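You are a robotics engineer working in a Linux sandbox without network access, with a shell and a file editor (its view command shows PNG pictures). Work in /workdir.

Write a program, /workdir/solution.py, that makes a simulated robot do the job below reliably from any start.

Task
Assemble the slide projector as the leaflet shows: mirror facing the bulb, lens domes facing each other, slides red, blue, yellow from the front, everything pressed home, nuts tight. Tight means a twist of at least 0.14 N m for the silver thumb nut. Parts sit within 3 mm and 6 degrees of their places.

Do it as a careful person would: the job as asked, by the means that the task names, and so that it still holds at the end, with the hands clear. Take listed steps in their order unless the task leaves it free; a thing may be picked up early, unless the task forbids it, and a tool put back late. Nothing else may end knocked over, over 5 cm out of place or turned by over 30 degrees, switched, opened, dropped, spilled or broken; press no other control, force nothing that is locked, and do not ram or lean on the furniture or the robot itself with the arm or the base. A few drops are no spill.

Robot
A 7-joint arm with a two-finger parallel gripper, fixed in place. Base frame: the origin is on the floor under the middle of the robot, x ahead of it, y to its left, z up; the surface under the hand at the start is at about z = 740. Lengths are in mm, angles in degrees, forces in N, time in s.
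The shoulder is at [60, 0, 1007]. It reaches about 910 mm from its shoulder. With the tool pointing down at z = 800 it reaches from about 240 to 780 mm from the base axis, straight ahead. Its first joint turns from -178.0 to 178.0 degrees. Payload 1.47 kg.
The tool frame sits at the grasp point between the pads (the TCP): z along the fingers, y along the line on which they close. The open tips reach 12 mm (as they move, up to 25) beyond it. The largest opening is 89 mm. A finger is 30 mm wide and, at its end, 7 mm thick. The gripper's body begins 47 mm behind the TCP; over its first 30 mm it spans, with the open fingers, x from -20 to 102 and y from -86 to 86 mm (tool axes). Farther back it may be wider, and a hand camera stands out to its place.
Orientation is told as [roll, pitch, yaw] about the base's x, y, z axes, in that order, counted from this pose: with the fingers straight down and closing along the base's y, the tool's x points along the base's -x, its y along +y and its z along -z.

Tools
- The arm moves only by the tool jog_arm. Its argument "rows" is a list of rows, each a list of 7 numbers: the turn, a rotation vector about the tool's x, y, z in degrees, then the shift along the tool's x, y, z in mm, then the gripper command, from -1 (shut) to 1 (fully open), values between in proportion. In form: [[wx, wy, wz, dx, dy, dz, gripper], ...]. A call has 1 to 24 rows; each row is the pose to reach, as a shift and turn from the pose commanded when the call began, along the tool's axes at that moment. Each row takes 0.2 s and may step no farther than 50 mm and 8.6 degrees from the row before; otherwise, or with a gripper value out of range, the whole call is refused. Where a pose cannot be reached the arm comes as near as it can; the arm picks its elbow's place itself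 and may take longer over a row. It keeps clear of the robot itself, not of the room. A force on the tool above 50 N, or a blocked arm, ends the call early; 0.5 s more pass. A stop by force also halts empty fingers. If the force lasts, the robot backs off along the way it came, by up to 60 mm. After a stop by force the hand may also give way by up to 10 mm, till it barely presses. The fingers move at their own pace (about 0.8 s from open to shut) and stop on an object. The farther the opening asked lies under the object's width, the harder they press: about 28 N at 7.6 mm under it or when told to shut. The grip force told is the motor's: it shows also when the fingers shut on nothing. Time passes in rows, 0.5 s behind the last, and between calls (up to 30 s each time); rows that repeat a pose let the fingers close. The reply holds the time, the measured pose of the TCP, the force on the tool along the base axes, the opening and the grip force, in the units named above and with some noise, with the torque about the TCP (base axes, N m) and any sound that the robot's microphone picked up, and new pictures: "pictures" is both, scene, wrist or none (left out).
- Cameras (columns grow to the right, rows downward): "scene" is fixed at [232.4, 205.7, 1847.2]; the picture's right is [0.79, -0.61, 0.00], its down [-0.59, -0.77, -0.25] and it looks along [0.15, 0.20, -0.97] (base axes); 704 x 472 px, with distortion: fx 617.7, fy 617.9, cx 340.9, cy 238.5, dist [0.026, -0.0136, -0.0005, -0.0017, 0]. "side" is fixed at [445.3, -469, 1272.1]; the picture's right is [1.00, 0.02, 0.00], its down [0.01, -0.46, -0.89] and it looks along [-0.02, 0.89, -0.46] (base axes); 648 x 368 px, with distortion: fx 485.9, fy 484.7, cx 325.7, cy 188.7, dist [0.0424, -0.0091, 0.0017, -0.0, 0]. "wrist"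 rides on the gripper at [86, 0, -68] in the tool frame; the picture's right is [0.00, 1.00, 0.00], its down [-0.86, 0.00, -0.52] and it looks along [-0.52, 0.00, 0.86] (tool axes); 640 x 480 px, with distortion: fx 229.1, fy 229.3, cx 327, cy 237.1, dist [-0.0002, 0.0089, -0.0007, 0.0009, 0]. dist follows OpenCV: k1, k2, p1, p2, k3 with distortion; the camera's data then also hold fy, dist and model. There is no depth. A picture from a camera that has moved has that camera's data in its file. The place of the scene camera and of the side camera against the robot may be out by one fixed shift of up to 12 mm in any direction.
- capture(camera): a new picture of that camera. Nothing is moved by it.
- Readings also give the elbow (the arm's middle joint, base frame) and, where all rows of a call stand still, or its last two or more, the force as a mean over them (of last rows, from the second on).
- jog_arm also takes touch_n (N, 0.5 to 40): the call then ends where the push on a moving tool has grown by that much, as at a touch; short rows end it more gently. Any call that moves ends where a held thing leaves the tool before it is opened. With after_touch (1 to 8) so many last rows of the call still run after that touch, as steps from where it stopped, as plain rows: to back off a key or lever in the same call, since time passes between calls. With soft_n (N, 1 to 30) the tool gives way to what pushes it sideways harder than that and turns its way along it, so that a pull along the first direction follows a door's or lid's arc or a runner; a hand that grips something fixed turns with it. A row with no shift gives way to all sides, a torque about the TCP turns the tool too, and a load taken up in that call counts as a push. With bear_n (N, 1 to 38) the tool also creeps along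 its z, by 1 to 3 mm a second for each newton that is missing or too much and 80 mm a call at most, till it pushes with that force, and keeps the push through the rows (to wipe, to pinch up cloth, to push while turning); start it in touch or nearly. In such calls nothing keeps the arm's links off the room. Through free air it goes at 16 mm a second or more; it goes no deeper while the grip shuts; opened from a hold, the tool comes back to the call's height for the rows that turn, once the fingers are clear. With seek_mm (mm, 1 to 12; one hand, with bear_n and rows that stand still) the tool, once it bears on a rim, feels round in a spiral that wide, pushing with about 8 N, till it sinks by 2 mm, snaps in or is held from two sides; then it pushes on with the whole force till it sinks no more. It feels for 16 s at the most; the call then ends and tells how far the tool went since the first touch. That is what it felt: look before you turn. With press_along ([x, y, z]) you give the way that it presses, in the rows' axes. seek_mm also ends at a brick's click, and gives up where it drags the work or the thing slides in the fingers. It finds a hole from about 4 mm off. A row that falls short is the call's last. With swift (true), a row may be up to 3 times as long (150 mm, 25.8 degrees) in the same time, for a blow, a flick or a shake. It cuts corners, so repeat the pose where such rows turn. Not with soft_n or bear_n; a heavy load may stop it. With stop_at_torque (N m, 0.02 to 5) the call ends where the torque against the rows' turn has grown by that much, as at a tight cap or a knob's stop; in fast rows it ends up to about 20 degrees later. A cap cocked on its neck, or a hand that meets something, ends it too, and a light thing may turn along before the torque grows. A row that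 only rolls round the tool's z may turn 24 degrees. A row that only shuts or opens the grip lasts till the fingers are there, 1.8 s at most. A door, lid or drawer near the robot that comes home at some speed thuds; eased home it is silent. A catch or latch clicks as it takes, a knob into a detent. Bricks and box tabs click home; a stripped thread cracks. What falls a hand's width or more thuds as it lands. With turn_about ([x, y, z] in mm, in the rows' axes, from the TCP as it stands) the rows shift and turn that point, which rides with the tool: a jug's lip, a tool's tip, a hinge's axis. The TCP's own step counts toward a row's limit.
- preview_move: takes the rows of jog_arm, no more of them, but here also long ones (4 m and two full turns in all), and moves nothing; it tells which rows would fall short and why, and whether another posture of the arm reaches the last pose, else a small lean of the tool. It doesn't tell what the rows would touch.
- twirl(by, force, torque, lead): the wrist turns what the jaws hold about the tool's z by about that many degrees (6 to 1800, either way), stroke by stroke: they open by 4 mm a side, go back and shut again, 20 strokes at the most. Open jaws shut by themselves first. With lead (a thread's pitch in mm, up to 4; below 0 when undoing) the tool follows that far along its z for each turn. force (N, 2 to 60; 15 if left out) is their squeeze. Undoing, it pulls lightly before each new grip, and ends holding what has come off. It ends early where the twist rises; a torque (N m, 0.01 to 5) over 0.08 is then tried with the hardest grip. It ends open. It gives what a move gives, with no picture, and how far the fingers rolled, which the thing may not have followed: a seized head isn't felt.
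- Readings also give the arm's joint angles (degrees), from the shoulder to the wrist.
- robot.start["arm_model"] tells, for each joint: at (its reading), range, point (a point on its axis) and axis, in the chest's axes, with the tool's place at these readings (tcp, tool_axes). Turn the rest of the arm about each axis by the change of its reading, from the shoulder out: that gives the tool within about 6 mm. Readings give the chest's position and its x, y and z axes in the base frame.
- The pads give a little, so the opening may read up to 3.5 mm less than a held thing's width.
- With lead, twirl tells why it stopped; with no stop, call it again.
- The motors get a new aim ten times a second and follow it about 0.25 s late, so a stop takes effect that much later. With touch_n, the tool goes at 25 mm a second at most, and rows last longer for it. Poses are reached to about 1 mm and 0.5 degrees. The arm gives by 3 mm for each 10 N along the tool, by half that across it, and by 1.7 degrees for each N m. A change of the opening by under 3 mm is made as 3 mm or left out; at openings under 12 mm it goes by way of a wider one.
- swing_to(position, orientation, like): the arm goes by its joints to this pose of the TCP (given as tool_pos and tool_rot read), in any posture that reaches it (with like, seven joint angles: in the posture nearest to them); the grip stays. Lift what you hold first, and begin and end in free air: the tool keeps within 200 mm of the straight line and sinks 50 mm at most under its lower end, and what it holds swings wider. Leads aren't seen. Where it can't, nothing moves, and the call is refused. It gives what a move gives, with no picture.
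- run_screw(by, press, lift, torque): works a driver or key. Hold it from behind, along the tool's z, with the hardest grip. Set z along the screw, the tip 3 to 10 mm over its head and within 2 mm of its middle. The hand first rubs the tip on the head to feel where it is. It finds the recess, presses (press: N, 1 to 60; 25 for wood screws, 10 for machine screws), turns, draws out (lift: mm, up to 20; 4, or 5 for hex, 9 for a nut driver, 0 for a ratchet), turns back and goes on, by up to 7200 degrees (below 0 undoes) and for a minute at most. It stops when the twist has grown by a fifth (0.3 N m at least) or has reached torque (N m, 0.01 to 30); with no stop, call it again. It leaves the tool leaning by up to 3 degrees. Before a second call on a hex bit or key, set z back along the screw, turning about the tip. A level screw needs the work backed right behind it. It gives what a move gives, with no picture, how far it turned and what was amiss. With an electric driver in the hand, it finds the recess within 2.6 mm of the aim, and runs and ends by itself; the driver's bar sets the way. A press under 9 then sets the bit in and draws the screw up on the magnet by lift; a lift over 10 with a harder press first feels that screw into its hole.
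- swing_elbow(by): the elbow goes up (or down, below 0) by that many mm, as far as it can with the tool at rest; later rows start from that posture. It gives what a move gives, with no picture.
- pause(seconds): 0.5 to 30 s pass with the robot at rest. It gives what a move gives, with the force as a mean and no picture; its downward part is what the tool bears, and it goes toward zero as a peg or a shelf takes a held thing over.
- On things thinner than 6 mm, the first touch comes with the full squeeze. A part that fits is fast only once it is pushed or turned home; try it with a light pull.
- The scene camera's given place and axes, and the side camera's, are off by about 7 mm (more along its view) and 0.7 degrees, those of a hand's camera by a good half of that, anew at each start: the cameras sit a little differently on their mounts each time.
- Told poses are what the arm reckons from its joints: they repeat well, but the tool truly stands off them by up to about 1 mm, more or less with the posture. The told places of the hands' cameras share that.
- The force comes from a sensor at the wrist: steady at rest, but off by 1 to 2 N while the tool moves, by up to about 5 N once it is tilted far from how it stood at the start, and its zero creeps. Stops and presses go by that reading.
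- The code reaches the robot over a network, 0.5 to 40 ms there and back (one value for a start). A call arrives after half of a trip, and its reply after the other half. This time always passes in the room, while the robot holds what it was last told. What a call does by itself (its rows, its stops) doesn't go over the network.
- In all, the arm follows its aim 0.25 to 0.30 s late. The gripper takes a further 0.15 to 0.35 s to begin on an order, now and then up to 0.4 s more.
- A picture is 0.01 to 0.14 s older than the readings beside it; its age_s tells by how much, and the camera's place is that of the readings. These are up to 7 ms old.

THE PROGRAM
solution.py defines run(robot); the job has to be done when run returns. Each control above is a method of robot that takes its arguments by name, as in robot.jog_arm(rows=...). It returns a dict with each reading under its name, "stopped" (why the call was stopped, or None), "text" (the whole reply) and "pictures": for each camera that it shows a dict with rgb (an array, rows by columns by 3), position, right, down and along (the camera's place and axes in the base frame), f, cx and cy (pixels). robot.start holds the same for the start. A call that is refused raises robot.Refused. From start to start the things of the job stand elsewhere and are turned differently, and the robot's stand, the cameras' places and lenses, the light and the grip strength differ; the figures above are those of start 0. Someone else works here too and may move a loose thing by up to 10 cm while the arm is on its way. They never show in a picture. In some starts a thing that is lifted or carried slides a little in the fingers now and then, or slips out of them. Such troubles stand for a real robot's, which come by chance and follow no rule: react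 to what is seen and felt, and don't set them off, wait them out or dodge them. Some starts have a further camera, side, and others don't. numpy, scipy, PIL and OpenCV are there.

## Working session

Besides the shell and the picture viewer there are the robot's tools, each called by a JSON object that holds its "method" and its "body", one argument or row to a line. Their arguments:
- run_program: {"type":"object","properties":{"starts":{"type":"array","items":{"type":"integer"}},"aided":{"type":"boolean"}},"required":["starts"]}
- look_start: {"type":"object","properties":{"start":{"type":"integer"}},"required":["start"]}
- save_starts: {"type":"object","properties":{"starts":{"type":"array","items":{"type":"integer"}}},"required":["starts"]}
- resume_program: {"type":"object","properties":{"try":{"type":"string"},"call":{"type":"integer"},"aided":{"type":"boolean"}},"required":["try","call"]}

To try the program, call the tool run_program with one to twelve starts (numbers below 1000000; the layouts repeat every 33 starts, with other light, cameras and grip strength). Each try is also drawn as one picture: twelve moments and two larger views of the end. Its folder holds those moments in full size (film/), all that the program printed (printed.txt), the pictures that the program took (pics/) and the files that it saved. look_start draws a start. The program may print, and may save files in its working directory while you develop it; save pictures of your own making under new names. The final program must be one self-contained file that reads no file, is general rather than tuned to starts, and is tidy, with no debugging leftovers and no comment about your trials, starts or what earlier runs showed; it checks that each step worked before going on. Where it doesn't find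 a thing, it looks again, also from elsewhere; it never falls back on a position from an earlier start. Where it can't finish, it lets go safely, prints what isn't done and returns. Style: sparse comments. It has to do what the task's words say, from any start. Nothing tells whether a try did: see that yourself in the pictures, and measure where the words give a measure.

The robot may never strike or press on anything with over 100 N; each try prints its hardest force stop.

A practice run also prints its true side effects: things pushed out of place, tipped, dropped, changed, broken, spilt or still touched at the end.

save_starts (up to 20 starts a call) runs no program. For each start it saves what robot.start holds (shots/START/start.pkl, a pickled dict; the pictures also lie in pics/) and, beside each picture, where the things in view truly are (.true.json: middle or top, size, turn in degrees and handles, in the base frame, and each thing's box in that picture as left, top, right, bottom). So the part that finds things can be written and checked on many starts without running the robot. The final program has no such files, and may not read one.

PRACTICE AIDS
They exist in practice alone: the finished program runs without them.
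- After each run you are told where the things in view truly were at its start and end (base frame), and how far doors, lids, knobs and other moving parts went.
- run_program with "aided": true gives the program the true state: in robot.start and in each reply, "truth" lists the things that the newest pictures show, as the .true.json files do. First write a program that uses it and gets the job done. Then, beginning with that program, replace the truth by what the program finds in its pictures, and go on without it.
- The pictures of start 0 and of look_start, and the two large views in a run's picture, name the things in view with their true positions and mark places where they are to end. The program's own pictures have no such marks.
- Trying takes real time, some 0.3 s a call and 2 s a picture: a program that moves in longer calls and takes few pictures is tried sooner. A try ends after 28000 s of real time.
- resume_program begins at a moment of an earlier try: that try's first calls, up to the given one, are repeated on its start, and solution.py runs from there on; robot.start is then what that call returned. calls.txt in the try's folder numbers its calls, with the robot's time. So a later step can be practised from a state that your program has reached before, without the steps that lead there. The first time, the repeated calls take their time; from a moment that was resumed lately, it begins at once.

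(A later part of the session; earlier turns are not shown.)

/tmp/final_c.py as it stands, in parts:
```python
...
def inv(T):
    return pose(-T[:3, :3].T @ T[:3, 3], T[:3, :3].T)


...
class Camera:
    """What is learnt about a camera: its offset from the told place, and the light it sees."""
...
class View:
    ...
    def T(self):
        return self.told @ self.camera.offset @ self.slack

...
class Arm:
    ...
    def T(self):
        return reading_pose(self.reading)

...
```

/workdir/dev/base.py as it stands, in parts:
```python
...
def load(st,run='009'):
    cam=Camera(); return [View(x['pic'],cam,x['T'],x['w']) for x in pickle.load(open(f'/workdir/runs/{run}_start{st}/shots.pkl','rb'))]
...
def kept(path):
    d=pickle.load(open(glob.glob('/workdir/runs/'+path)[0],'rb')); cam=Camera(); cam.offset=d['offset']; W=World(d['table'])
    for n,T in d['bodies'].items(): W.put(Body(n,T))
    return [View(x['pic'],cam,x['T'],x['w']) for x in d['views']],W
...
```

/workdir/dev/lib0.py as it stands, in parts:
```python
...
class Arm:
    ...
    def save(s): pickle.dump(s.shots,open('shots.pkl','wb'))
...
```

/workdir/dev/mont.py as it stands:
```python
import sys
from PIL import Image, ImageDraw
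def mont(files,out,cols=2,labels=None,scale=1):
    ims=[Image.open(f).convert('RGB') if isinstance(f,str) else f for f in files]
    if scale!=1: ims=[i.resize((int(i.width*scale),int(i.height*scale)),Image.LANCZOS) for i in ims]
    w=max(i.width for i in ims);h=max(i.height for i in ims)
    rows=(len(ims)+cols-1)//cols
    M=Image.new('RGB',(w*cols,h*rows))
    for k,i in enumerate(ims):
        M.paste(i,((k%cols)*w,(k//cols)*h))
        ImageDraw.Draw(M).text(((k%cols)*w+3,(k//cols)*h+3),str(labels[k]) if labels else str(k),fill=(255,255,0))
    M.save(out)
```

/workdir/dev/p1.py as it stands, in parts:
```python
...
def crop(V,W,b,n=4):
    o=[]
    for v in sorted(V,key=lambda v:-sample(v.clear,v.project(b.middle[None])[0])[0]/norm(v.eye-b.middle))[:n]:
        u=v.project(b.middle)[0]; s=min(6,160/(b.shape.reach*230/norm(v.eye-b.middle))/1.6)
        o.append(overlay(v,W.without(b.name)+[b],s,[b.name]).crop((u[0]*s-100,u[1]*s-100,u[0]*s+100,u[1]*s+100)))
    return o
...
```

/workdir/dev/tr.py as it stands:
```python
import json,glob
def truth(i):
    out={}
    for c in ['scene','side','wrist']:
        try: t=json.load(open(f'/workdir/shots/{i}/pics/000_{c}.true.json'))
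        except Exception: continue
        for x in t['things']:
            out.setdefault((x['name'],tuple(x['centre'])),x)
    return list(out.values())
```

{"method": "run_program", "body": {
  "starts": [176,177,178,179,180,181,182,183,184,185]
}}

```text
start 176: the program ran to its end; ended at 982 s after 385 calls; force stops 0; side effects: none; picture: runs/038_start176/film.png
truly, at the start (base frame, mm): projector bed middle [444.0, 553.0, 788.0], turned -47.0 degrees; black-framed mirror middle [50.0, 704.0, 779.0], turned -33.0 degrees; condenser lens middle [11.0, 729.0, 779.0], turned -33.0 degrees; condenser lens middle [95.0, 675.0, 779.0], turned -33.0 degrees; green heat filter middle [135.0, 650.0, 779.0], turned -33.0 degrees; red lamp house middle [100.0, 828.0, 797.0], turned 52.0 degrees; cream slide carrier middle [573.0, 382.0, 770.0], turned -45.0 degrees; red glass slide middle [501.0, 261.0, 774.0], turned -45.0 degrees; blue glass slide middle [530.0, 233.0, 774.0], turned -45.0 degrees; yellow glass slide middle [473.0, 290.0, 774.0], turned -45.0 degrees; black lens barrel middle [792.0, 332.0, 769.0], turned -130.0 degrees; brass strap middle [601.0, 276.0, 761.0], turned -45.0 degrees; projector bulb middle [208.0, 529.0, 752.0], turned -80.0 degrees; black chimney cowl middle [283.0, 788.0, 759.0], turned 107.0 degrees; cream tilt knob middle [703.0, 243.0, 758.0], turned -5.0 degrees; silver thumb nut middle [572.0, 184.0, 755.0], turned -45.0 degrees
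truly, at the end (base frame, mm): projector bed middle [444.0, 553.0, 788.0], turned -47.0 degrees; black-framed mirror middle [349.0, 654.0, 796.0], turned -46.0 degrees; condenser lens middle [399.0, 602.0, 796.0], turned -47.0 degrees; condenser lens middle [433.0, 564.0, 796.0], turned 134.0 degrees; green heat filter middle [416.0, 583.0, 796.0], turned -47.0 degrees; red lamp house middle [391.0, 608.0, 808.0], turned -46.0 degrees; cream slide carrier middle [464.0, 533.0, 781.0], turned 133.0 degrees; red glass slide middle [421.0, 493.0, 802.0], turned -47.0 degrees; blue glass slide middle [463.0, 532.0, 802.0], turned -47.0 degrees; yellow glass slide middle [506.0, 573.0, 802.0], turned -46.0 degrees; black lens barrel middle [514.0, 479.0, 795.0], turned -47.0 degrees; brass strap middle [508.0, 484.0, 821.0], turned -47.0 degrees; projector bulb middle [373.0, 629.0, 797.0], turned -19.0 degrees; black chimney cowl middle [372.0, 629.0, 856.0], turned 138.0 degrees; cream tilt knob middle [504.0, 418.0, 773.0], turned 115.0 degrees; silver thumb nut middle [536.0, 510.0, 831.0], turned 9.0 degrees
The projector is assembled.

start 177: the program ran to its end; ended at 1145 s after 452 calls; force stops 0; side effects: none; picture: runs/038_start177/film.png
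truly, at the start (base frame, mm): projector bed middle [485.0, 314.0, 788.0], turned -139.0 degrees; black-framed mirror middle [114.0, 531.0, 779.0], turned -37.0 degrees; condenser lens middle [76.0, 559.0, 779.0], turned -37.0 degrees; condenser lens middle [156.0, 500.0, 779.0], turned -37.0 degrees; green heat filter middle [194.0, 471.0, 779.0], turned -37.0 degrees; red lamp house middle [180.0, 703.0, 797.0], turned -107.0 degrees; cream slide carrier middle [739.0, 247.0, 761.0], turned 37.0 degrees; red glass slide middle [519.0, 92.0, 774.0], turned -43.0 degrees; blue glass slide middle [549.0, 65.0, 774.0], turned -43.0 degrees; yellow glass slide middle [490.0, 120.0, 774.0], turned -43.0 degrees; black lens barrel middle [712.0, 156.0, 774.0], turned -44.0 degrees; brass strap middle [618.0, 110.0, 761.0], turned -43.0 degrees; projector bulb middle [205.0, 413.0, 761.0], turned -129.0 degrees; black chimney cowl middle [317.0, 509.0, 758.0], turned 73.0 degrees; cream tilt knob middle [701.0, 72.0, 758.0], turned -63.0 degrees; silver thumb nut middle [593.0, 17.0, 755.0], turned -43.0 degrees
truly, at the end (base frame, mm): projector bed middle [485.0, 314.0, 788.0], turned -139.0 degrees; black-framed mirror middle [590.0, 405.0, 796.0], turned -139.0 degrees; condenser lens middle [535.0, 357.0, 796.0], turned -139.0 degrees; condenser lens middle [497.0, 324.0, 796.0], turned 41.0 degrees; green heat filter middle [516.0, 341.0, 796.0], turned -139.0 degrees; red lamp house middle [542.0, 363.0, 808.0], turned -139.0 degrees; cream slide carrier middle [464.0, 296.0, 781.0], turned 41.0 degrees; red glass slide middle [426.0, 339.0, 802.0], turned 41.0 degrees; blue glass slide middle [464.0, 295.0, 802.0], turned -139.0 degrees; yellow glass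 slide middle [502.0, 252.0, 802.0], turned -139.0 degrees; black lens barrel middle [409.0, 247.0, 795.0], turned -139.0 degrees; brass strap middle [415.0, 251.0, 821.0], turned -139.0 degrees; projector bulb middle [564.0, 382.0, 797.0], turned -150.0 degrees; black chimney cowl middle [563.0, 382.0, 856.0], turned 84.0 degrees; cream tilt knob middle [348.0, 258.0, 773.0], turned 40.0 degrees; silver thumb nut middle [439.0, 224.0, 831.0], turned -48.0 degrees
The projector is assembled.

start 178: the program ran to its end; ended at 1278 s after 522 calls; force stops 0; side effects: none; picture: runs/038_start178/film.png
truly, at the start (base frame, mm): projector bed middle [341.0, 397.0, 788.0], turned 156.0 degrees; black-framed mirror middle [-3.0, 586.0, 779.0], turned -48.0 degrees; condenser lens middle [-35.0, 620.0, 779.0], turned -48.0 degrees; condenser lens middle [32.0, 546.0, 779.0], turned -48.0 degrees; green heat filter middle [64.0, 511.0, 779.0], turned -48.0 degrees; red lamp house middle [79.0, 775.0, 796.0], turned 93.0 degrees; cream slide carrier middle [556.0, 270.0, 770.0], turned -47.0 degrees; red glass slide middle [481.0, 153.0, 774.0], turned -47.0 degrees; blue glass slide middle [508.0, 123.0, 774.0], turned -47.0 degrees; yellow glass slide middle [453.0, 182.0, 774.0], turned -47.0 degrees; black lens barrel middle [687.0, 271.0, 771.0], turned -150.0 degrees; brass strap middle [580.0, 163.0, 761.0], turned -47.0 degrees; projector bulb middle [70.0, 483.0, 761.0], turned -138.0 degrees; black chimney cowl middle [149.0, 550.0, 759.0], turned -42.0 degrees; cream tilt knob middle [727.0, 165.0, 758.0], turned -103.0 degrees; silver thumb nut middle [549.0, 72.0, 755.0], turned -47.0 degrees
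truly, at the end (base frame, mm): projector bed middle [341.0, 397.0, 788.0], turned 156.0 degrees; black-framed mirror middle [469.0, 341.0, 796.0], turned 157.0 degrees; condenser lens middle [402.0, 370.0, 796.0], turned 156.0 degrees; condenser lens middle [355.0, 390.0, 796.0], turned -23.0 degrees; green heat filter middle [379.0, 380.0, 796.0], turned 156.0 degrees; red lamp house middle [411.0, 366.0, 808.0], turned 156.0 degrees; cream slide carrier middle [316.0, 408.0, 781.0], turned -24.0 degrees; red glass slide middle [339.0, 461.0, 802.0], turned -24.0 degrees; blue glass slide middle [315.0, 408.0, 802.0], turned -24.0 degrees; yellow glass slide middle [292.0, 355.0, 802.0], turned -24.0 degrees; black lens barrel middle [248.0, 437.0, 796.0], turned 156.0 degrees; brass strap middle [255.0, 435.0, 821.0], turned -24.0 degrees; projector bulb middle [436.0, 355.0, 797.0], turned 85.0 degrees; black chimney cowl middle [436.0, 354.0, 856.0], turned -139.0 degrees; cream tilt knob middle [232.0, 498.0, 773.0], turned 38.0 degrees; silver thumb nut middle [240.0, 400.0, 831.0], turned -107.0 degrees
The projector is assembled.

start 179: the program ran to its end; ended at 974 s after 383 calls; force stops 0; side effects: none; picture: runs/038_start179/film.png
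truly, at the start (base frame, mm): projector bed middle [413.0, 467.0, 788.0], turned -24.0 degrees; black-framed mirror middle [66.0, 644.0, 779.0], turned -42.0 degrees; condenser lens middle [31.0, 676.0, 779.0], turned -42.0 degrees; condenser lens middle [106.0, 609.0, 779.0], turned -42.0 degrees; green heat filter middle [141.0, 577.0, 779.0], turned -42.0 degrees; red lamp house middle [190.0, 792.0, 797.0], turned -109.0 degrees; cream slide carrier middle [573.0, 311.0, 770.0], turned -45.0 degrees; red glass slide middle [502.0, 191.0, 774.0], turned -45.0 degrees; blue glass slide middle [530.0, 163.0, 774.0], turned -45.0 degrees; yellow glass slide middle [474.0, 219.0, 774.0], turned -45.0 degrees; black lens barrel middle [697.0, 248.0, 774.0], turned -46.0 degrees; brass strap middle [601.0, 205.0, 761.0], turned -45.0 degrees; projector bulb middle [176.0, 546.0, 780.0], turned -42.0 degrees; black chimney cowl middle [156.0, 657.0, 759.0], turned -136.0 degrees; cream tilt knob middle [697.0, 129.0, 758.0], turned -103.0 degrees; silver thumb nut middle [591.0, 112.0, 755.0], turned 47.0 degrees
truly, at the end (base frame, mm): projector bed middle [413.0, 467.0, 788.0], turned -24.0 degrees; black-framed mirror middle [286.0, 524.0, 796.0], turned -24.0 degrees; condenser lens middle [352.0, 494.0, 796.0], turned -24.0 degrees; condenser lens middle [398.0, 473.0, 796.0], turned 156.0 degrees; green heat filter middle [375.0, 483.0, 796.0], turned 156.0 degrees; red lamp house middle [343.0, 497.0, 808.0], turned -24.0 degrees; cream slide carrier middle [438.0, 455.0, 781.0], turned -24.0 degrees; red glass slide middle [415.0, 403.0, 802.0], turned -24.0 degrees; blue glass slide middle [438.0, 455.0, 802.0], turned -24.0 degrees; yellow glass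 slide middle [462.0, 509.0, 802.0], turned -24.0 degrees; black lens barrel middle [505.0, 426.0, 796.0], turned -24.0 degrees; brass strap middle [498.0, 429.0, 821.0], turned -24.0 degrees; projector bulb middle [318.0, 509.0, 797.0], turned -67.0 degrees; black chimney cowl middle [317.0, 509.0, 856.0], turned -178.0 degrees; cream tilt knob middle [521.0, 365.0, 773.0], turned -149.0 degrees; silver thumb nut middle [514.0, 462.0, 831.0], turned 109.0 degrees
The projector is assembled.

start 180: the program ran to its end; ended at 991 s after 389 calls; force stops 0; side effects: none; picture: runs/038_start180/film.png
truly, at the start (base frame, mm): projector bed middle [443.0, 396.0, 788.0], turned 39.0 degrees; black-framed mirror middle [78.0, 605.0, 779.0], turned -49.0 degrees; condenser lens middle [47.0, 640.0, 779.0], turned -49.0 degrees; condenser lens middle [113.0, 565.0, 779.0], turned -49.0 degrees; green heat filter middle [144.0, 530.0, 779.0], turned -49.0 degrees; red lamp house middle [152.0, 797.0, 795.0], turned 75.0 degrees; cream slide carrier middle [631.0, 310.0, 770.0], turned 20.0 degrees; red glass slide middle [534.0, 136.0, 774.0], turned -41.0 degrees; blue glass slide middle [565.0, 110.0, 774.0], turned -41.0 degrees; yellow glass slide middle [504.0, 162.0, 774.0], turned -41.0 degrees; black lens barrel middle [725.0, 206.0, 774.0], turned -42.0 degrees; brass strap middle [632.0, 157.0, 761.0], turned -41.0 degrees; projector bulb middle [175.0, 495.0, 780.0], turned -49.0 degrees; black chimney cowl middle [222.0, 558.0, 759.0], turned 97.0 degrees; cream tilt knob middle [781.0, 165.0, 758.0], turned 152.0 degrees; silver thumb nut middle [610.0, 63.0, 755.0], turned -41.0 degrees
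truly, at the end (base frame, mm): projector bed middle [443.0, 396.0, 788.0], turned 39.0 degrees; black-framed mirror middle [335.0, 310.0, 796.0], turned 39.0 degrees; condenser lens middle [392.0, 355.0, 796.0], turned 39.0 degrees; condenser lens middle [431.0, 386.0, 796.0], turned -141.0 degrees; green heat filter middle [411.0, 371.0, 796.0], turned -141.0 degrees; red lamp house middle [383.0, 348.0, 808.0], turned 39.0 degrees; cream slide carrier middle [465.0, 414.0, 781.0], turned 39.0 degrees; red glass slide middle [502.0, 369.0, 802.0], turned 39.0 degrees; blue glass slide middle [465.0, 414.0, 802.0], turned 39.0 degrees; yellow glass slide middle [429.0, 460.0, 802.0], turned 39.0 degrees; black lens barrel middle [523.0, 460.0, 795.0], turned 39.0 degrees; brass strap middle [517.0, 456.0, 821.0], turned 39.0 degrees; projector bulb middle [362.0, 331.0, 797.0], turned -83.0 degrees; black chimney cowl middle [362.0, 331.0, 856.0], turned 20.0 degrees; cream tilt knob middle [583.0, 446.0, 773.0], turned 165.0 degrees; silver thumb nut middle [494.0, 484.0, 831.0], turned 24.0 degrees
The projector is assembled.

start 181: the program ran to its end; ended at 1073 s after 423 calls; force stops 0; side effects: none; picture: runs/038_start181/film.png
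truly, at the start (base frame, mm): projector bed middle [311.0, 354.0, 788.0], turned -44.0 degrees; black-framed mirror middle [-40.0, 581.0, 779.0], turned -53.0 degrees; condenser lens middle [-68.0, 619.0, 779.0], turned -53.0 degrees; condenser lens middle [-8.0, 539.0, 779.0], turned -53.0 degrees; green heat filter middle [21.0, 502.0, 779.0], turned -53.0 degrees; red lamp house middle [126.0, 746.0, 795.0], turned -76.0 degrees; cream slide carrier middle [541.0, 244.0, 770.0], turned 124.0 degrees; red glass slide middle [431.0, 120.0, 774.0], turned -45.0 degrees; blue glass slide middle [460.0, 92.0, 774.0], turned -45.0 degrees; yellow glass slide middle [403.0, 148.0, 774.0], turned -45.0 degrees; black lens barrel middle [669.0, 264.0, 765.0], turned -153.0 degrees; brass strap middle [530.0, 134.0, 761.0], turned -45.0 degrees; projector bulb middle [49.0, 464.0, 780.0], turned -53.0 degrees; black chimney cowl middle [19.0, 628.0, 759.0], turned 26.0 degrees; cream tilt knob middle [607.0, 59.0, 758.0], turned 141.0 degrees; silver thumb nut middle [502.0, 42.0, 755.0], turned -45.0 degrees
truly, at the end (base frame, mm): projector bed middle [311.0, 354.0, 788.0], turned -44.0 degrees; black-framed mirror middle [211.0, 450.0, 796.0], turned -44.0 degrees; condenser lens middle [264.0, 400.0, 796.0], turned -44.0 degrees; condenser lens middle [300.0, 365.0, 796.0], turned 137.0 degrees; green heat filter middle [282.0, 383.0, 796.0], turned -44.0 degrees; red lamp house middle [256.0, 406.0, 808.0], turned -44.0 degrees; cream slide carrier middle [332.0, 335.0, 781.0], turned -44.0 degrees; red glass slide middle [292.0, 293.0, 802.0], turned -44.0 degrees; blue glass slide middle [332.0, 335.0, 802.0], turned -44.0 degrees; yellow glass slide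 middle [372.0, 377.0, 802.0], turned -44.0 degrees; black lens barrel middle [385.0, 283.0, 795.0], turned -44.0 degrees; brass strap middle [379.0, 290.0, 821.0], turned -44.0 degrees; projector bulb middle [236.0, 426.0, 797.0], turned -89.0 degrees; black chimney cowl middle [236.0, 426.0, 856.0], turned 56.0 degrees; cream tilt knob middle [379.0, 222.0, 773.0], turned -119.0 degrees; silver thumb nut middle [405.0, 316.0, 831.0], turned 9.0 degrees
The projector is assembled.

start 182: the program ran to its end; ended at 1066 s after 395 calls; force stops 0; side effects: none; picture: runs/038_start182/film.png
truly, at the start (base frame, mm): projector bed middle [415.0, 362.0, 788.0], turned -133.0 degrees; black-framed mirror middle [112.0, 493.0, 779.0], turned -36.0 degrees; condenser lens middle [74.0, 521.0, 779.0], turned -36.0 degrees; condenser lens middle [154.0, 461.0, 779.0], turned -36.0 degrees; green heat filter middle [192.0, 433.0, 779.0], turned -36.0 degrees; red lamp house middle [264.0, 679.0, 795.0], turned 107.0 degrees; cream slide carrier middle [634.0, 212.0, 770.0], turned -50.0 degrees; red glass slide middle [553.0, 99.0, 774.0], turned -50.0 degrees; blue glass slide middle [579.0, 68.0, 774.0], turned -50.0 degrees; yellow glass slide middle [527.0, 130.0, 774.0], turned -50.0 degrees; black lens barrel middle [779.0, 210.0, 770.0], turned 62.0 degrees; brass strap middle [653.0, 104.0, 761.0], turned -50.0 degrees; projector bulb middle [230.0, 405.0, 780.0], turned -36.0 degrees; black chimney cowl middle [377.0, 577.0, 756.0], turned -116.0 degrees; cream tilt knob middle [483.0, 59.0, 749.0], turned -131.0 degrees; silver thumb nut middle [596.0, 23.0, 755.0], turned -103.0 degrees
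truly, at the end (base frame, mm): projector bed middle [414.0, 361.0, 788.0], turned -133.0 degrees; black-framed mirror middle [510.0, 462.0, 796.0], turned -133.0 degrees; condenser lens middle [460.0, 409.0, 796.0], turned -133.0 degrees; condenser lens middle [425.0, 373.0, 796.0], turned 47.0 degrees; green heat filter middle [442.0, 391.0, 796.0], turned -133.0 degrees; red lamp house middle [466.0, 416.0, 808.0], turned -133.0 degrees; cream slide carrier middle [396.0, 340.0, 781.0], turned 47.0 degrees; red glass slide middle [354.0, 380.0, 802.0], turned 47.0 degrees; blue glass slide middle [396.0, 340.0, 802.0], turned -133.0 degrees; yellow glass slide middle [438.0, 300.0, 802.0], turned -134.0 degrees; black lens barrel middle [345.0, 287.0, 795.0], turned -133.0 degrees; brass strap middle [350.0, 291.0, 821.0], turned -133.0 degrees; projector bulb middle [486.0, 436.0, 797.0], turned -79.0 degrees; black chimney cowl middle [485.0, 436.0, 856.0], turned -70.0 degrees; cream tilt knob middle [283.0, 292.0, 773.0], turned -109.0 degrees; silver thumb nut middle [377.0, 267.0, 831.0], turned -43.0 degrees
The projector is assembled.

start 183: the program ran to its end; ended at 1038 s after 389 calls; force stops 0; side effects: none; picture: runs/038_start183/film.png
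truly, at the start (base frame, mm): projector bed middle [356.0, 343.0, 788.0], turned 40.0 degrees; black-framed mirror middle [52.0, 500.0, 779.0], turned -51.0 degrees; condenser lens middle [22.0, 536.0, 779.0], turned -51.0 degrees; condenser lens middle [86.0, 459.0, 779.0], turned -51.0 degrees; green heat filter middle [115.0, 422.0, 779.0], turned -51.0 degrees; red lamp house middle [139.0, 688.0, 794.0], turned 142.0 degrees; cream slide carrier middle [653.0, 259.0, 761.0], turned 25.0 degrees; red glass slide middle [477.0, 39.0, 774.0], turned -37.0 degrees; blue glass slide middle [509.0, 15.0, 774.0], turned -37.0 degrees; yellow glass slide middle [445.0, 63.0, 774.0], turned -37.0 degrees; black lens barrel middle [662.0, 123.0, 774.0], turned -37.0 degrees; brass strap middle [573.0, 67.0, 761.0], turned -37.0 degrees; projector bulb middle [145.0, 386.0, 780.0], turned -51.0 degrees; black chimney cowl middle [194.0, 466.0, 759.0], turned 19.0 degrees; cream tilt knob middle [594.0, -98.0, 758.0], turned -58.0 degrees; silver thumb nut middle [558.0, -28.0, 755.0], turned -37.0 degrees
truly, at the end (base frame, mm): projector bed middle [356.0, 343.0, 788.0], turned 40.0 degrees; black-framed mirror middle [249.0, 255.0, 796.0], turned 40.0 degrees; condenser lens middle [305.0, 302.0, 796.0], turned 40.0 degrees; condenser lens middle [343.0, 334.0, 796.0], turned -140.0 degrees; green heat filter middle [324.0, 318.0, 796.0], turned -140.0 degrees; red lamp house middle [296.0, 295.0, 808.0], turned 40.0 degrees; cream slide carrier middle [377.0, 362.0, 781.0], turned 39.0 degrees; red glass slide middle [414.0, 317.0, 802.0], turned 39.0 degrees; blue glass slide middle [377.0, 361.0, 802.0], turned 39.0 degrees; yellow glass slide middle [340.0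, 407.0, 802.0], turned 40.0 degrees; black lens barrel middle [434.0, 408.0, 795.0], turned 40.0 degrees; brass strap middle [428.0, 405.0, 821.0], turned 40.0 degrees; projector bulb middle [276.0, 277.0, 797.0], turned -80.0 degrees; black chimney cowl middle [275.0, 277.0, 856.0], turned -1.0 degrees; cream tilt knob middle [495.0, 395.0, 773.0], turned -15.0 degrees; silver thumb nut middle [404.0, 432.0, 831.0], turned 34.0 degrees
The projector is assembled.

start 184: the program ran to its end; ended at 1066 s after 423 calls; force stops 0; side effects: none; picture: runs/038_start184/film.png
truly, at the start (base frame, mm): projector bed middle [486.0, 307.0, 788.0], turned -135.0 degrees; black-framed mirror middle [111.0, 519.0, 779.0], turned -33.0 degrees; condenser lens middle [72.0, 545.0, 779.0], turned -33.0 degrees; condenser lens middle [156.0, 491.0, 779.0], turned -33.0 degrees; green heat filter middle [195.0, 466.0, 779.0], turned -33.0 degrees; red lamp house middle [224.0, 662.0, 797.0], turned 178.0 degrees; cream slide carrier middle [608.0, 205.0, 770.0], turned -45.0 degrees; red glass slide middle [537.0, 85.0, 774.0], turned -45.0 degrees; blue glass slide middle [566.0, 57.0, 774.0], turned -45.0 degrees; yellow glass slide middle [509.0, 113.0, 774.0], turned -45.0 degrees; black lens barrel middle [836.0, 176.0, 765.0], turned -116.0 degrees; brass strap middle [636.0, 99.0, 761.0], turned -45.0 degrees; projector bulb middle [215.0, 421.0, 761.0], turned -71.0 degrees; black chimney cowl middle [296.0, 530.0, 759.0], turned -171.0 degrees; cream tilt knob middle [765.0, 89.0, 758.0], turned 105.0 degrees; silver thumb nut middle [608.0, 7.0, 755.0], turned -45.0 degrees
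truly, at the end (base frame, mm): projector bed middle [486.0, 307.0, 788.0], turned -135.0 degrees; black-framed mirror middle [585.0, 405.0, 796.0], turned -135.0 degrees; condenser lens middle [533.0, 353.0, 796.0], turned -135.0 degrees; condenser lens middle [498.0, 318.0, 796.0], turned 45.0 degrees; green heat filter middle [515.0, 336.0, 796.0], turned -135.0 degrees; red lamp house middle [539.0, 360.0, 808.0], turned -135.0 degrees; cream slide carrier middle [467.0, 287.0, 781.0], turned 45.0 degrees; red glass slide middle [426.0, 327.0, 802.0], turned -135.0 degrees; blue glass slide middle [466.0, 287.0, 802.0], turned -135.0 degrees; yellow glass slide middle [507.0, 246.0, 802.0], turned -135.0 degrees; black lens barrel middle [414.0, 235.0, 796.0], turned -135.0 degrees; brass strap middle [420.0, 240.0, 821.0], turned -135.0 degrees; projector bulb middle [560.0, 380.0, 797.0], turned -154.0 degrees; black chimney cowl middle [559.0, 380.0, 856.0], turned 72.0 degrees; cream tilt knob middle [352.0, 242.0, 773.0], turned 126.0 degrees; silver thumb nut middle [446.0, 214.0, 831.0], turned -54.0 degrees
The projector is assembled.

start 185: the program ran to its end; ended at 1005 s after 391 calls; force stops 0; side effects: none; picture: runs/038_start185/film.png
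truly, at the start (base frame, mm): projector bed middle [421.0, 440.0, 788.0], turned 30.0 degrees; black-framed mirror middle [65.0, 597.0, 779.0], turned -45.0 degrees; condenser lens middle [31.0, 630.0, 779.0], turned -45.0 degrees; condenser lens middle [102.0, 559.0, 779.0], turned -45.0 degrees; green heat filter middle [136.0, 526.0, 779.0], turned -45.0 degrees; red lamp house middle [233.0, 709.0, 797.0], turned -115.0 degrees; cream slide carrier middle [603.0, 268.0, 770.0], turned -49.0 degrees; red glass slide middle [525.0, 152.0, 774.0], turned -49.0 degrees; blue glass slide middle [551.0, 122.0, 774.0], turned -49.0 degrees; yellow glass slide middle [498.0, 182.0, 774.0], turned -49.0 degrees; black lens barrel middle [720.0, 301.0, 770.0], turned -123.0 degrees; brass strap middle [624.0, 160.0, 761.0], turned -49.0 degrees; projector bulb middle [196.0, 498.0, 761.0], turned 19.0 degrees; black chimney cowl middle [360.0, 634.0, 755.0], turned -61.0 degrees; cream tilt knob middle [806.0, 144.0, 755.0], turned 39.0 degrees; silver thumb nut middle [603.0, 62.0, 755.0], turned 46.0 degrees
truly, at the end (base frame, mm): projector bed middle [421.0, 440.0, 788.0], turned 29.0 degrees; black-framed mirror middle [300.0, 371.0, 796.0], turned 30.0 degrees; condenser lens middle [364.0, 407.0, 796.0], turned 30.0 degrees; condenser lens middle [407.0, 432.0, 796.0], turned -150.0 degrees; green heat filter middle [385.0, 419.0, 796.0], turned -150.0 degrees; red lamp house middle [354.0, 402.0, 808.0], turned 29.0 degrees; cream slide carrier middle [446.0, 454.0, 781.0], turned 29.0 degrees; red glass slide middle [474.0, 403.0, 802.0], turned 29.0 degrees; blue glass slide middle [446.0, 454.0, 802.0], turned 29.0 degrees; yellow glass slide middle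 [417.0, 505.0, 802.0], turned 29.0 degrees; black lens barrel middle [510.0, 490.0, 795.0], turned 29.0 degrees; brass strap middle [503.0, 486.0, 821.0], turned -151.0 degrees; projector bulb middle [331.0, 389.0, 797.0], turned 123.0 degrees; black chimney cowl middle [330.0, 388.0, 856.0], turned -24.0 degrees; cream tilt knob middle [567.0, 466.0, 773.0], turned 162.0 degrees; silver thumb nut middle [485.0, 518.0, 831.0], turned 107.0 degrees
The projector is assembled.
```

```bash
cd /workdir; cmp solution.py /tmp/final_c.py && echo same; for r in runs/038*; do echo "== $r"; cut -d' ' -f4- $r/calls.txt | sed 's/row [0-9]*/row/; s/; the commanded.*//' | sort | uniq -c | sort -rn | grep -v "jog_arm$\|as much as was asked" | cut -c1-150; done; cat > /tmp/m.py <<'E'
import numpy as np
# bed, mirror, lens1, lens2, filter, house, carrier, red, blue, yellow, barrel, strap, bulb, cowl, knob, nut
D={176:(-47,"444 553 349 654 399 602 433 564 416 583 391 608 464 533 421 493 463 532 506 573 514 479 508 484 373 629 372 629 504 418 536 510"),
177:(-139,"485 314 590 405 535 357 497 324 516 341 542 363 464 296 426 339 464 295 502 252 409 247 415 251 564 382 563 382 348 258 439 224"),
178:(156,"341 397 469 341 402 370 355 390 379 380 411 366 316 408 339 461 315 408 292 355 248 437 255 435 436 355 436 354 232 498 240 400"),
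179:(-24,"413 467 286 524 352 494 398 473 375 483 343 497 438 455 415 403 438 455 462 509 505 426 498 429 318 509 317 509 521 365 514 462"),
180:(39,"443 396 335 310 392 355 431 386 411 371 383 348 465 414 502 369 465 414 429 460 523 460 517 456 362 331 362 331 583 446 494 484"),
181:(-44,"311 354 211 450 264 400 300 365 282 383 256 406 332 335 292 293 332 335 372 377 385 283 379 290 236 426 236 426 379 222 405 316"),
182:(-133,"414 361 510 462 460 409 425 373 442 391 466 416 396 340 354 380 396 340 438 300 345 287 350 291 486 436 485 436 283 292 377 267"),
183:(40,"356 343 249 255 305 302 343 334 324 318 296 295 377 362 414 317 377 361 340 407 434 408 428 405 276 277 275 277 495 395 404 432"),
184:(-135,"486 307 585 405 533 353 498 318 515 336 539 360 467 287 426 327 466 287 507 246 414 235 420 240 560 380 559 380 352 242 446 214"),
185:(29.5,"421 440 300 371 364 407 407 432 385 419 354 402 446 454 474 403 446 454 417 505 510 490 503 486 331 389 330 388 567 466 485 518")}
L=[]
for s,(a,t) in D.items():
    p=np.array(t.split(),float).reshape(-1,2); z=((p[1:]-p[0])@(1,1j))*np.exp(-1j*np.radians(a)); L.append(z)
L=np.array(L); m=L.mean(0); print(m.round(1)); print(dict(zip(D,np.abs(L-m).max(1).round(1).tolist())))
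E
python3 /tmp/m.py
```

```text
same
== runs/038_start176
      6 twirl
      1 swing_elbow
== runs/038_start177
      6 twirl
== runs/038_start178
      6 twirl
      2 swing_elbow
== runs/038_start179
      6 twirl
      1 swing_elbow
== runs/038_start180
      6 twirl
== runs/038_start181
      6 twirl
== runs/038_start182
      7 twirl
== runs/038_start183
      7 twirl
== runs/038_start184
      6 twirl
== runs/038_start185
      6 twirl
      1 swing_elbow
[-139.  +0.3j  -66.1 +0.4j  -15.9 +0.2j  -41.1 +0.1j  -76.1 -0.j
   28.  +0.4j   28.1-57.5j   28.2 +0.2j   28.2+58.6j  101.7 +0.2j
   94.2 +0.5j -103.9 +0.3j -104.1 +0.1j  140.2-48.6j   94.1+37.3j]
{176: 1.3, 177: 1.1, 178: 1.4, 179: 1.3, 180: 1.4, 181: 1.1, 182: 1.2, 183: 1.9, 184: 1.2, 185: 1.0}
```

View /workdir/runs/038_start178/film.png

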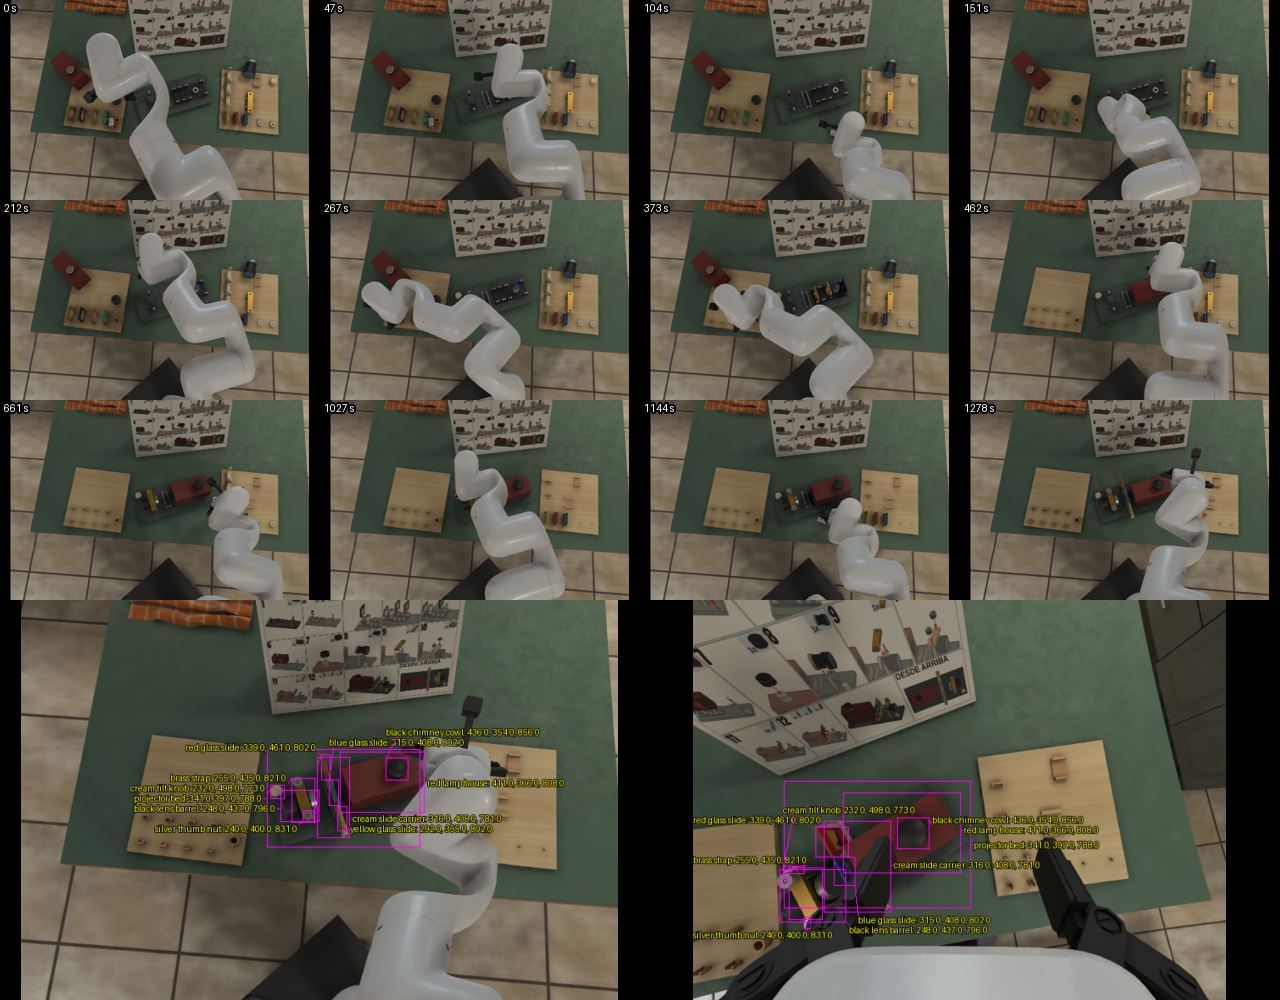

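```bash
cd /workdir; cat > /tmp/p.py <<'E'
exec(open('/workdir/dev/base.py').read())
V,W=kept('037_start174/k001_survey.pkl'); rel=inv(V[0].told)@V[0].tool
beds={176:(444,553),177:(485,314),178:(341,397),179:(413,467),180:(443,396),181:(311,354),182:(414,361),183:(356,343),184:(486,307),185:(421,440)}
for s,b in beds.items():
    fs=sorted(glob.glob(f'runs/038_start{s}/pics/*_wrist.json'))[10:]; o=[]
    for f in fs:
        p=json.load(open(f)); p['rgb']=None; T=View(p,Camera()).told@rel
        o.append(f"{int(os.path.basename(f)[:3])}:{T[0,3]:.0f},{T[1,3]:.0f},{T[2,3]:.0f}")
    print(s,len(fs),' '.join(o) if s in (177,178,181,184) else '')
E
python3 /tmp/p.py
```

```text
176 53 
177 69 30:224,398,830 40:551,397,844 67:559,378,878 71:701,71,828 80:348,258,817 103:344,254,834 106:84,540,869 109:131,507,869 112:114,532,857 121:591,407,861 131:590,405,875 133:56,536,871 136:74,562,857 148:461,329,987 151:495,284,988 154:50,544,951 157:102,544,951 160:49,551,899 164:105,550,899 167:56,538,869 169:74,563,858 178:537,360,863 187:538,358,886 190:137,477,868 192:154,502,858 201:495,321,864 210:496,322,874 213:194,472,857 221:517,341,863 231:516,341,875 233:180,704,863 242:545,366,907 253:544,364,875 255:322,509,823 263:562,386,893 285:560,380,916 287:713,156,831 295:409,247,835 305:408,246,850 307:640,135,834 315:438,227,874 325:438,225,893 327:591,16,828 336:440,223,877 351:439,224,903 354:631,-20,826 362:392,280,876 377:390,279,904 379:739,246,828 388:463,295,822 397:463,295,848 399:521,92,855 407:427,338,871 424:426,339,870 433:427,339,882 435:550,65,855 443:464,295,871 453:464,294,883 455:490,120,854 465:439,312,981 468:473,266,982 471:470,141,951 473:484,90,951 476:474,145,890 480:488,90,889 482:491,120,854 490:501,252,871 499:502,252,882 501:405,376,1006
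178 77 30:53,453,830 40:328,192,794 51:282,229,949 54:315,191,950 58:282,231,866 62:319,188,864 66:297,237,820 77:435,373,843 103:432,351,877 107:727,166,829 117:232,500,816 143:230,491,833 147:-31,600,869 150:9,558,869 152:-3,586,858 162:468,342,863 174:468,341,877 177:-59,603,868 179:-36,623,858 189:404,369,863 198:404,369,874 201:9,529,869 203:31,549,858 211:353,392,863 221:352,392,874 223:65,513,859 233:378,381,863 243:378,380,874 245:78,771,863 255:414,365,903 266:415,365,874 268:149,551,825 276:436,356,893 297:433,351,918 300:667,260,845 308:224,449,847 317:223,448,863 320:604,186,833 328:269,465,874 338:269,465,893 340:549,72,826 351:313,404,987 355:358,373,988 358:381,310,950 360:415,272,951 363:391,250,847 366:471,234,836 370:312,405,988 373:359,373,988 376:454,287,950 378:482,244,950 381:412,261,863 385:471,233,834 388:555,271,837 396:340,235,804 406:487,269,819 415:648,-65,798 425:655,-66,819 433:236,401,875 447:240,401,907 451:585,34,828 460:270,468,877 476:270,468,905 479:340,234,829 488:315,408,822 497:315,408,848 499:482,153,856 507:339,460,869 516:340,461,882 518:508,125,854 527:316,408,871 543:316,408,870 552:316,409,883 554:455,183,855 562:293,355,869 572:292,356,882 574:476,293,1008
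179 53 
180 53 
181 66 30:50,464,855 39:237,426,845 63:234,420,876 66:608,61,829 68:589,84,950 71:595,32,950 74:626,131,859 78:636,75,859 82:640,107,829 91:379,223,817 116:372,217,833 118:-65,597,869 122:-30,552,869 124:-40,581,858 133:210,449,862 143:211,451,881 145:-94,601,870 148:-70,621,858 160:282,363,988 163:329,329,988 165:-89,599,949 169:-39,609,950 172:-98,606,900 175:-41,619,900 179:-94,602,869 181:-70,620,857 190:261,401,864 199:261,403,874 201:-33,523,869 204:-9,542,858 214:301,363,863 223:302,363,875 227:21,502,857 235:282,383,861 245:282,382,873 247:126,749,860 255:254,407,903 266:256,408,874 268:19,628,826 277:238,427,894 297:235,421,917 300:669,264,830 309:385,283,840 319:385,283,859 321:554,158,833 330:402,312,874 339:402,313,893 341:502,43,827 350:404,315,877 364:404,316,905 366:540,5,828 374:354,262,876 387:354,262,905 391:540,244,837 400:332,336,821 409:332,335,849 411:432,120,855 419:291,293,871 429:292,293,883 431:460,93,853 439:332,335,870 448:332,335,883 450:402,148,855 459:373,377,871 468:371,376,883 470:402,379,1007
182 54 
183 53 
184 62 30:235,393,830 39:386,411,796 50:356,447,949 54:398,417,951 58:359,453,865 62:406,419,865 65:388,458,822 76:545,376,835 103:554,376,876 106:761,90,830 115:348,241,819 137:347,238,834 139:82,526,870 143:129,496,869 145:111,520,858 154:585,408,864 166:585,405,875 168:52,520,871 170:69,547,858 179:534,354,866 191:536,356,875 193:138,468,869 195:153,493,858 204:495,316,861 216:496,317,874 218:196,466,858 227:514,335,863 236:515,336,874 239:226,662,865 247:543,363,903 249:461,323,988 253:494,278,988 255:541,363,917 266:543,364,886 268:296,530,826 277:561,381,894 298:557,377,917 300:827,182,833 308:414,234,851 318:413,235,866 320:660,124,834 328:443,216,875 338:443,215,893 340:608,7,828 348:445,213,876 363:445,214,906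 365:665,-41,826 373:394,267,875 389:392,265,902 392:608,204,838 401:467,287,822 410:467,287,849 412:537,84,855 420:424,327,872 430:425,327,883 432:566,57,855 440:465,286,871 449:467,286,883 451:510,113,854 459:507,246,870 469:508,245,883 471:400,381,1007
185 53 
```

```bash
cd /workdir; python3 - <<'E'
from PIL import Image, ImageDraw
L=[(177,136),(177,164),(177,455),(177,480),(178,340),(178,360),(178,366),(178,385),(181,148),(181,175),(178,425),(178,476)]
im=Image.new('RGB',(4*440,3*300))
for i,(s,n) in enumerate(L):
    x=Image.open(f'runs/038_start{s}/pics/{n:03d}_wrist.png').convert('RGB').crop((107,70,547,370)); ImageDraw.Draw(x).text((4,4),f'{s} #{n}',fill='yellow')
    im.paste(x,(i%4*440,i//4*300))
im.save('/tmp/x.png')
E
```

```text
(no output)
```

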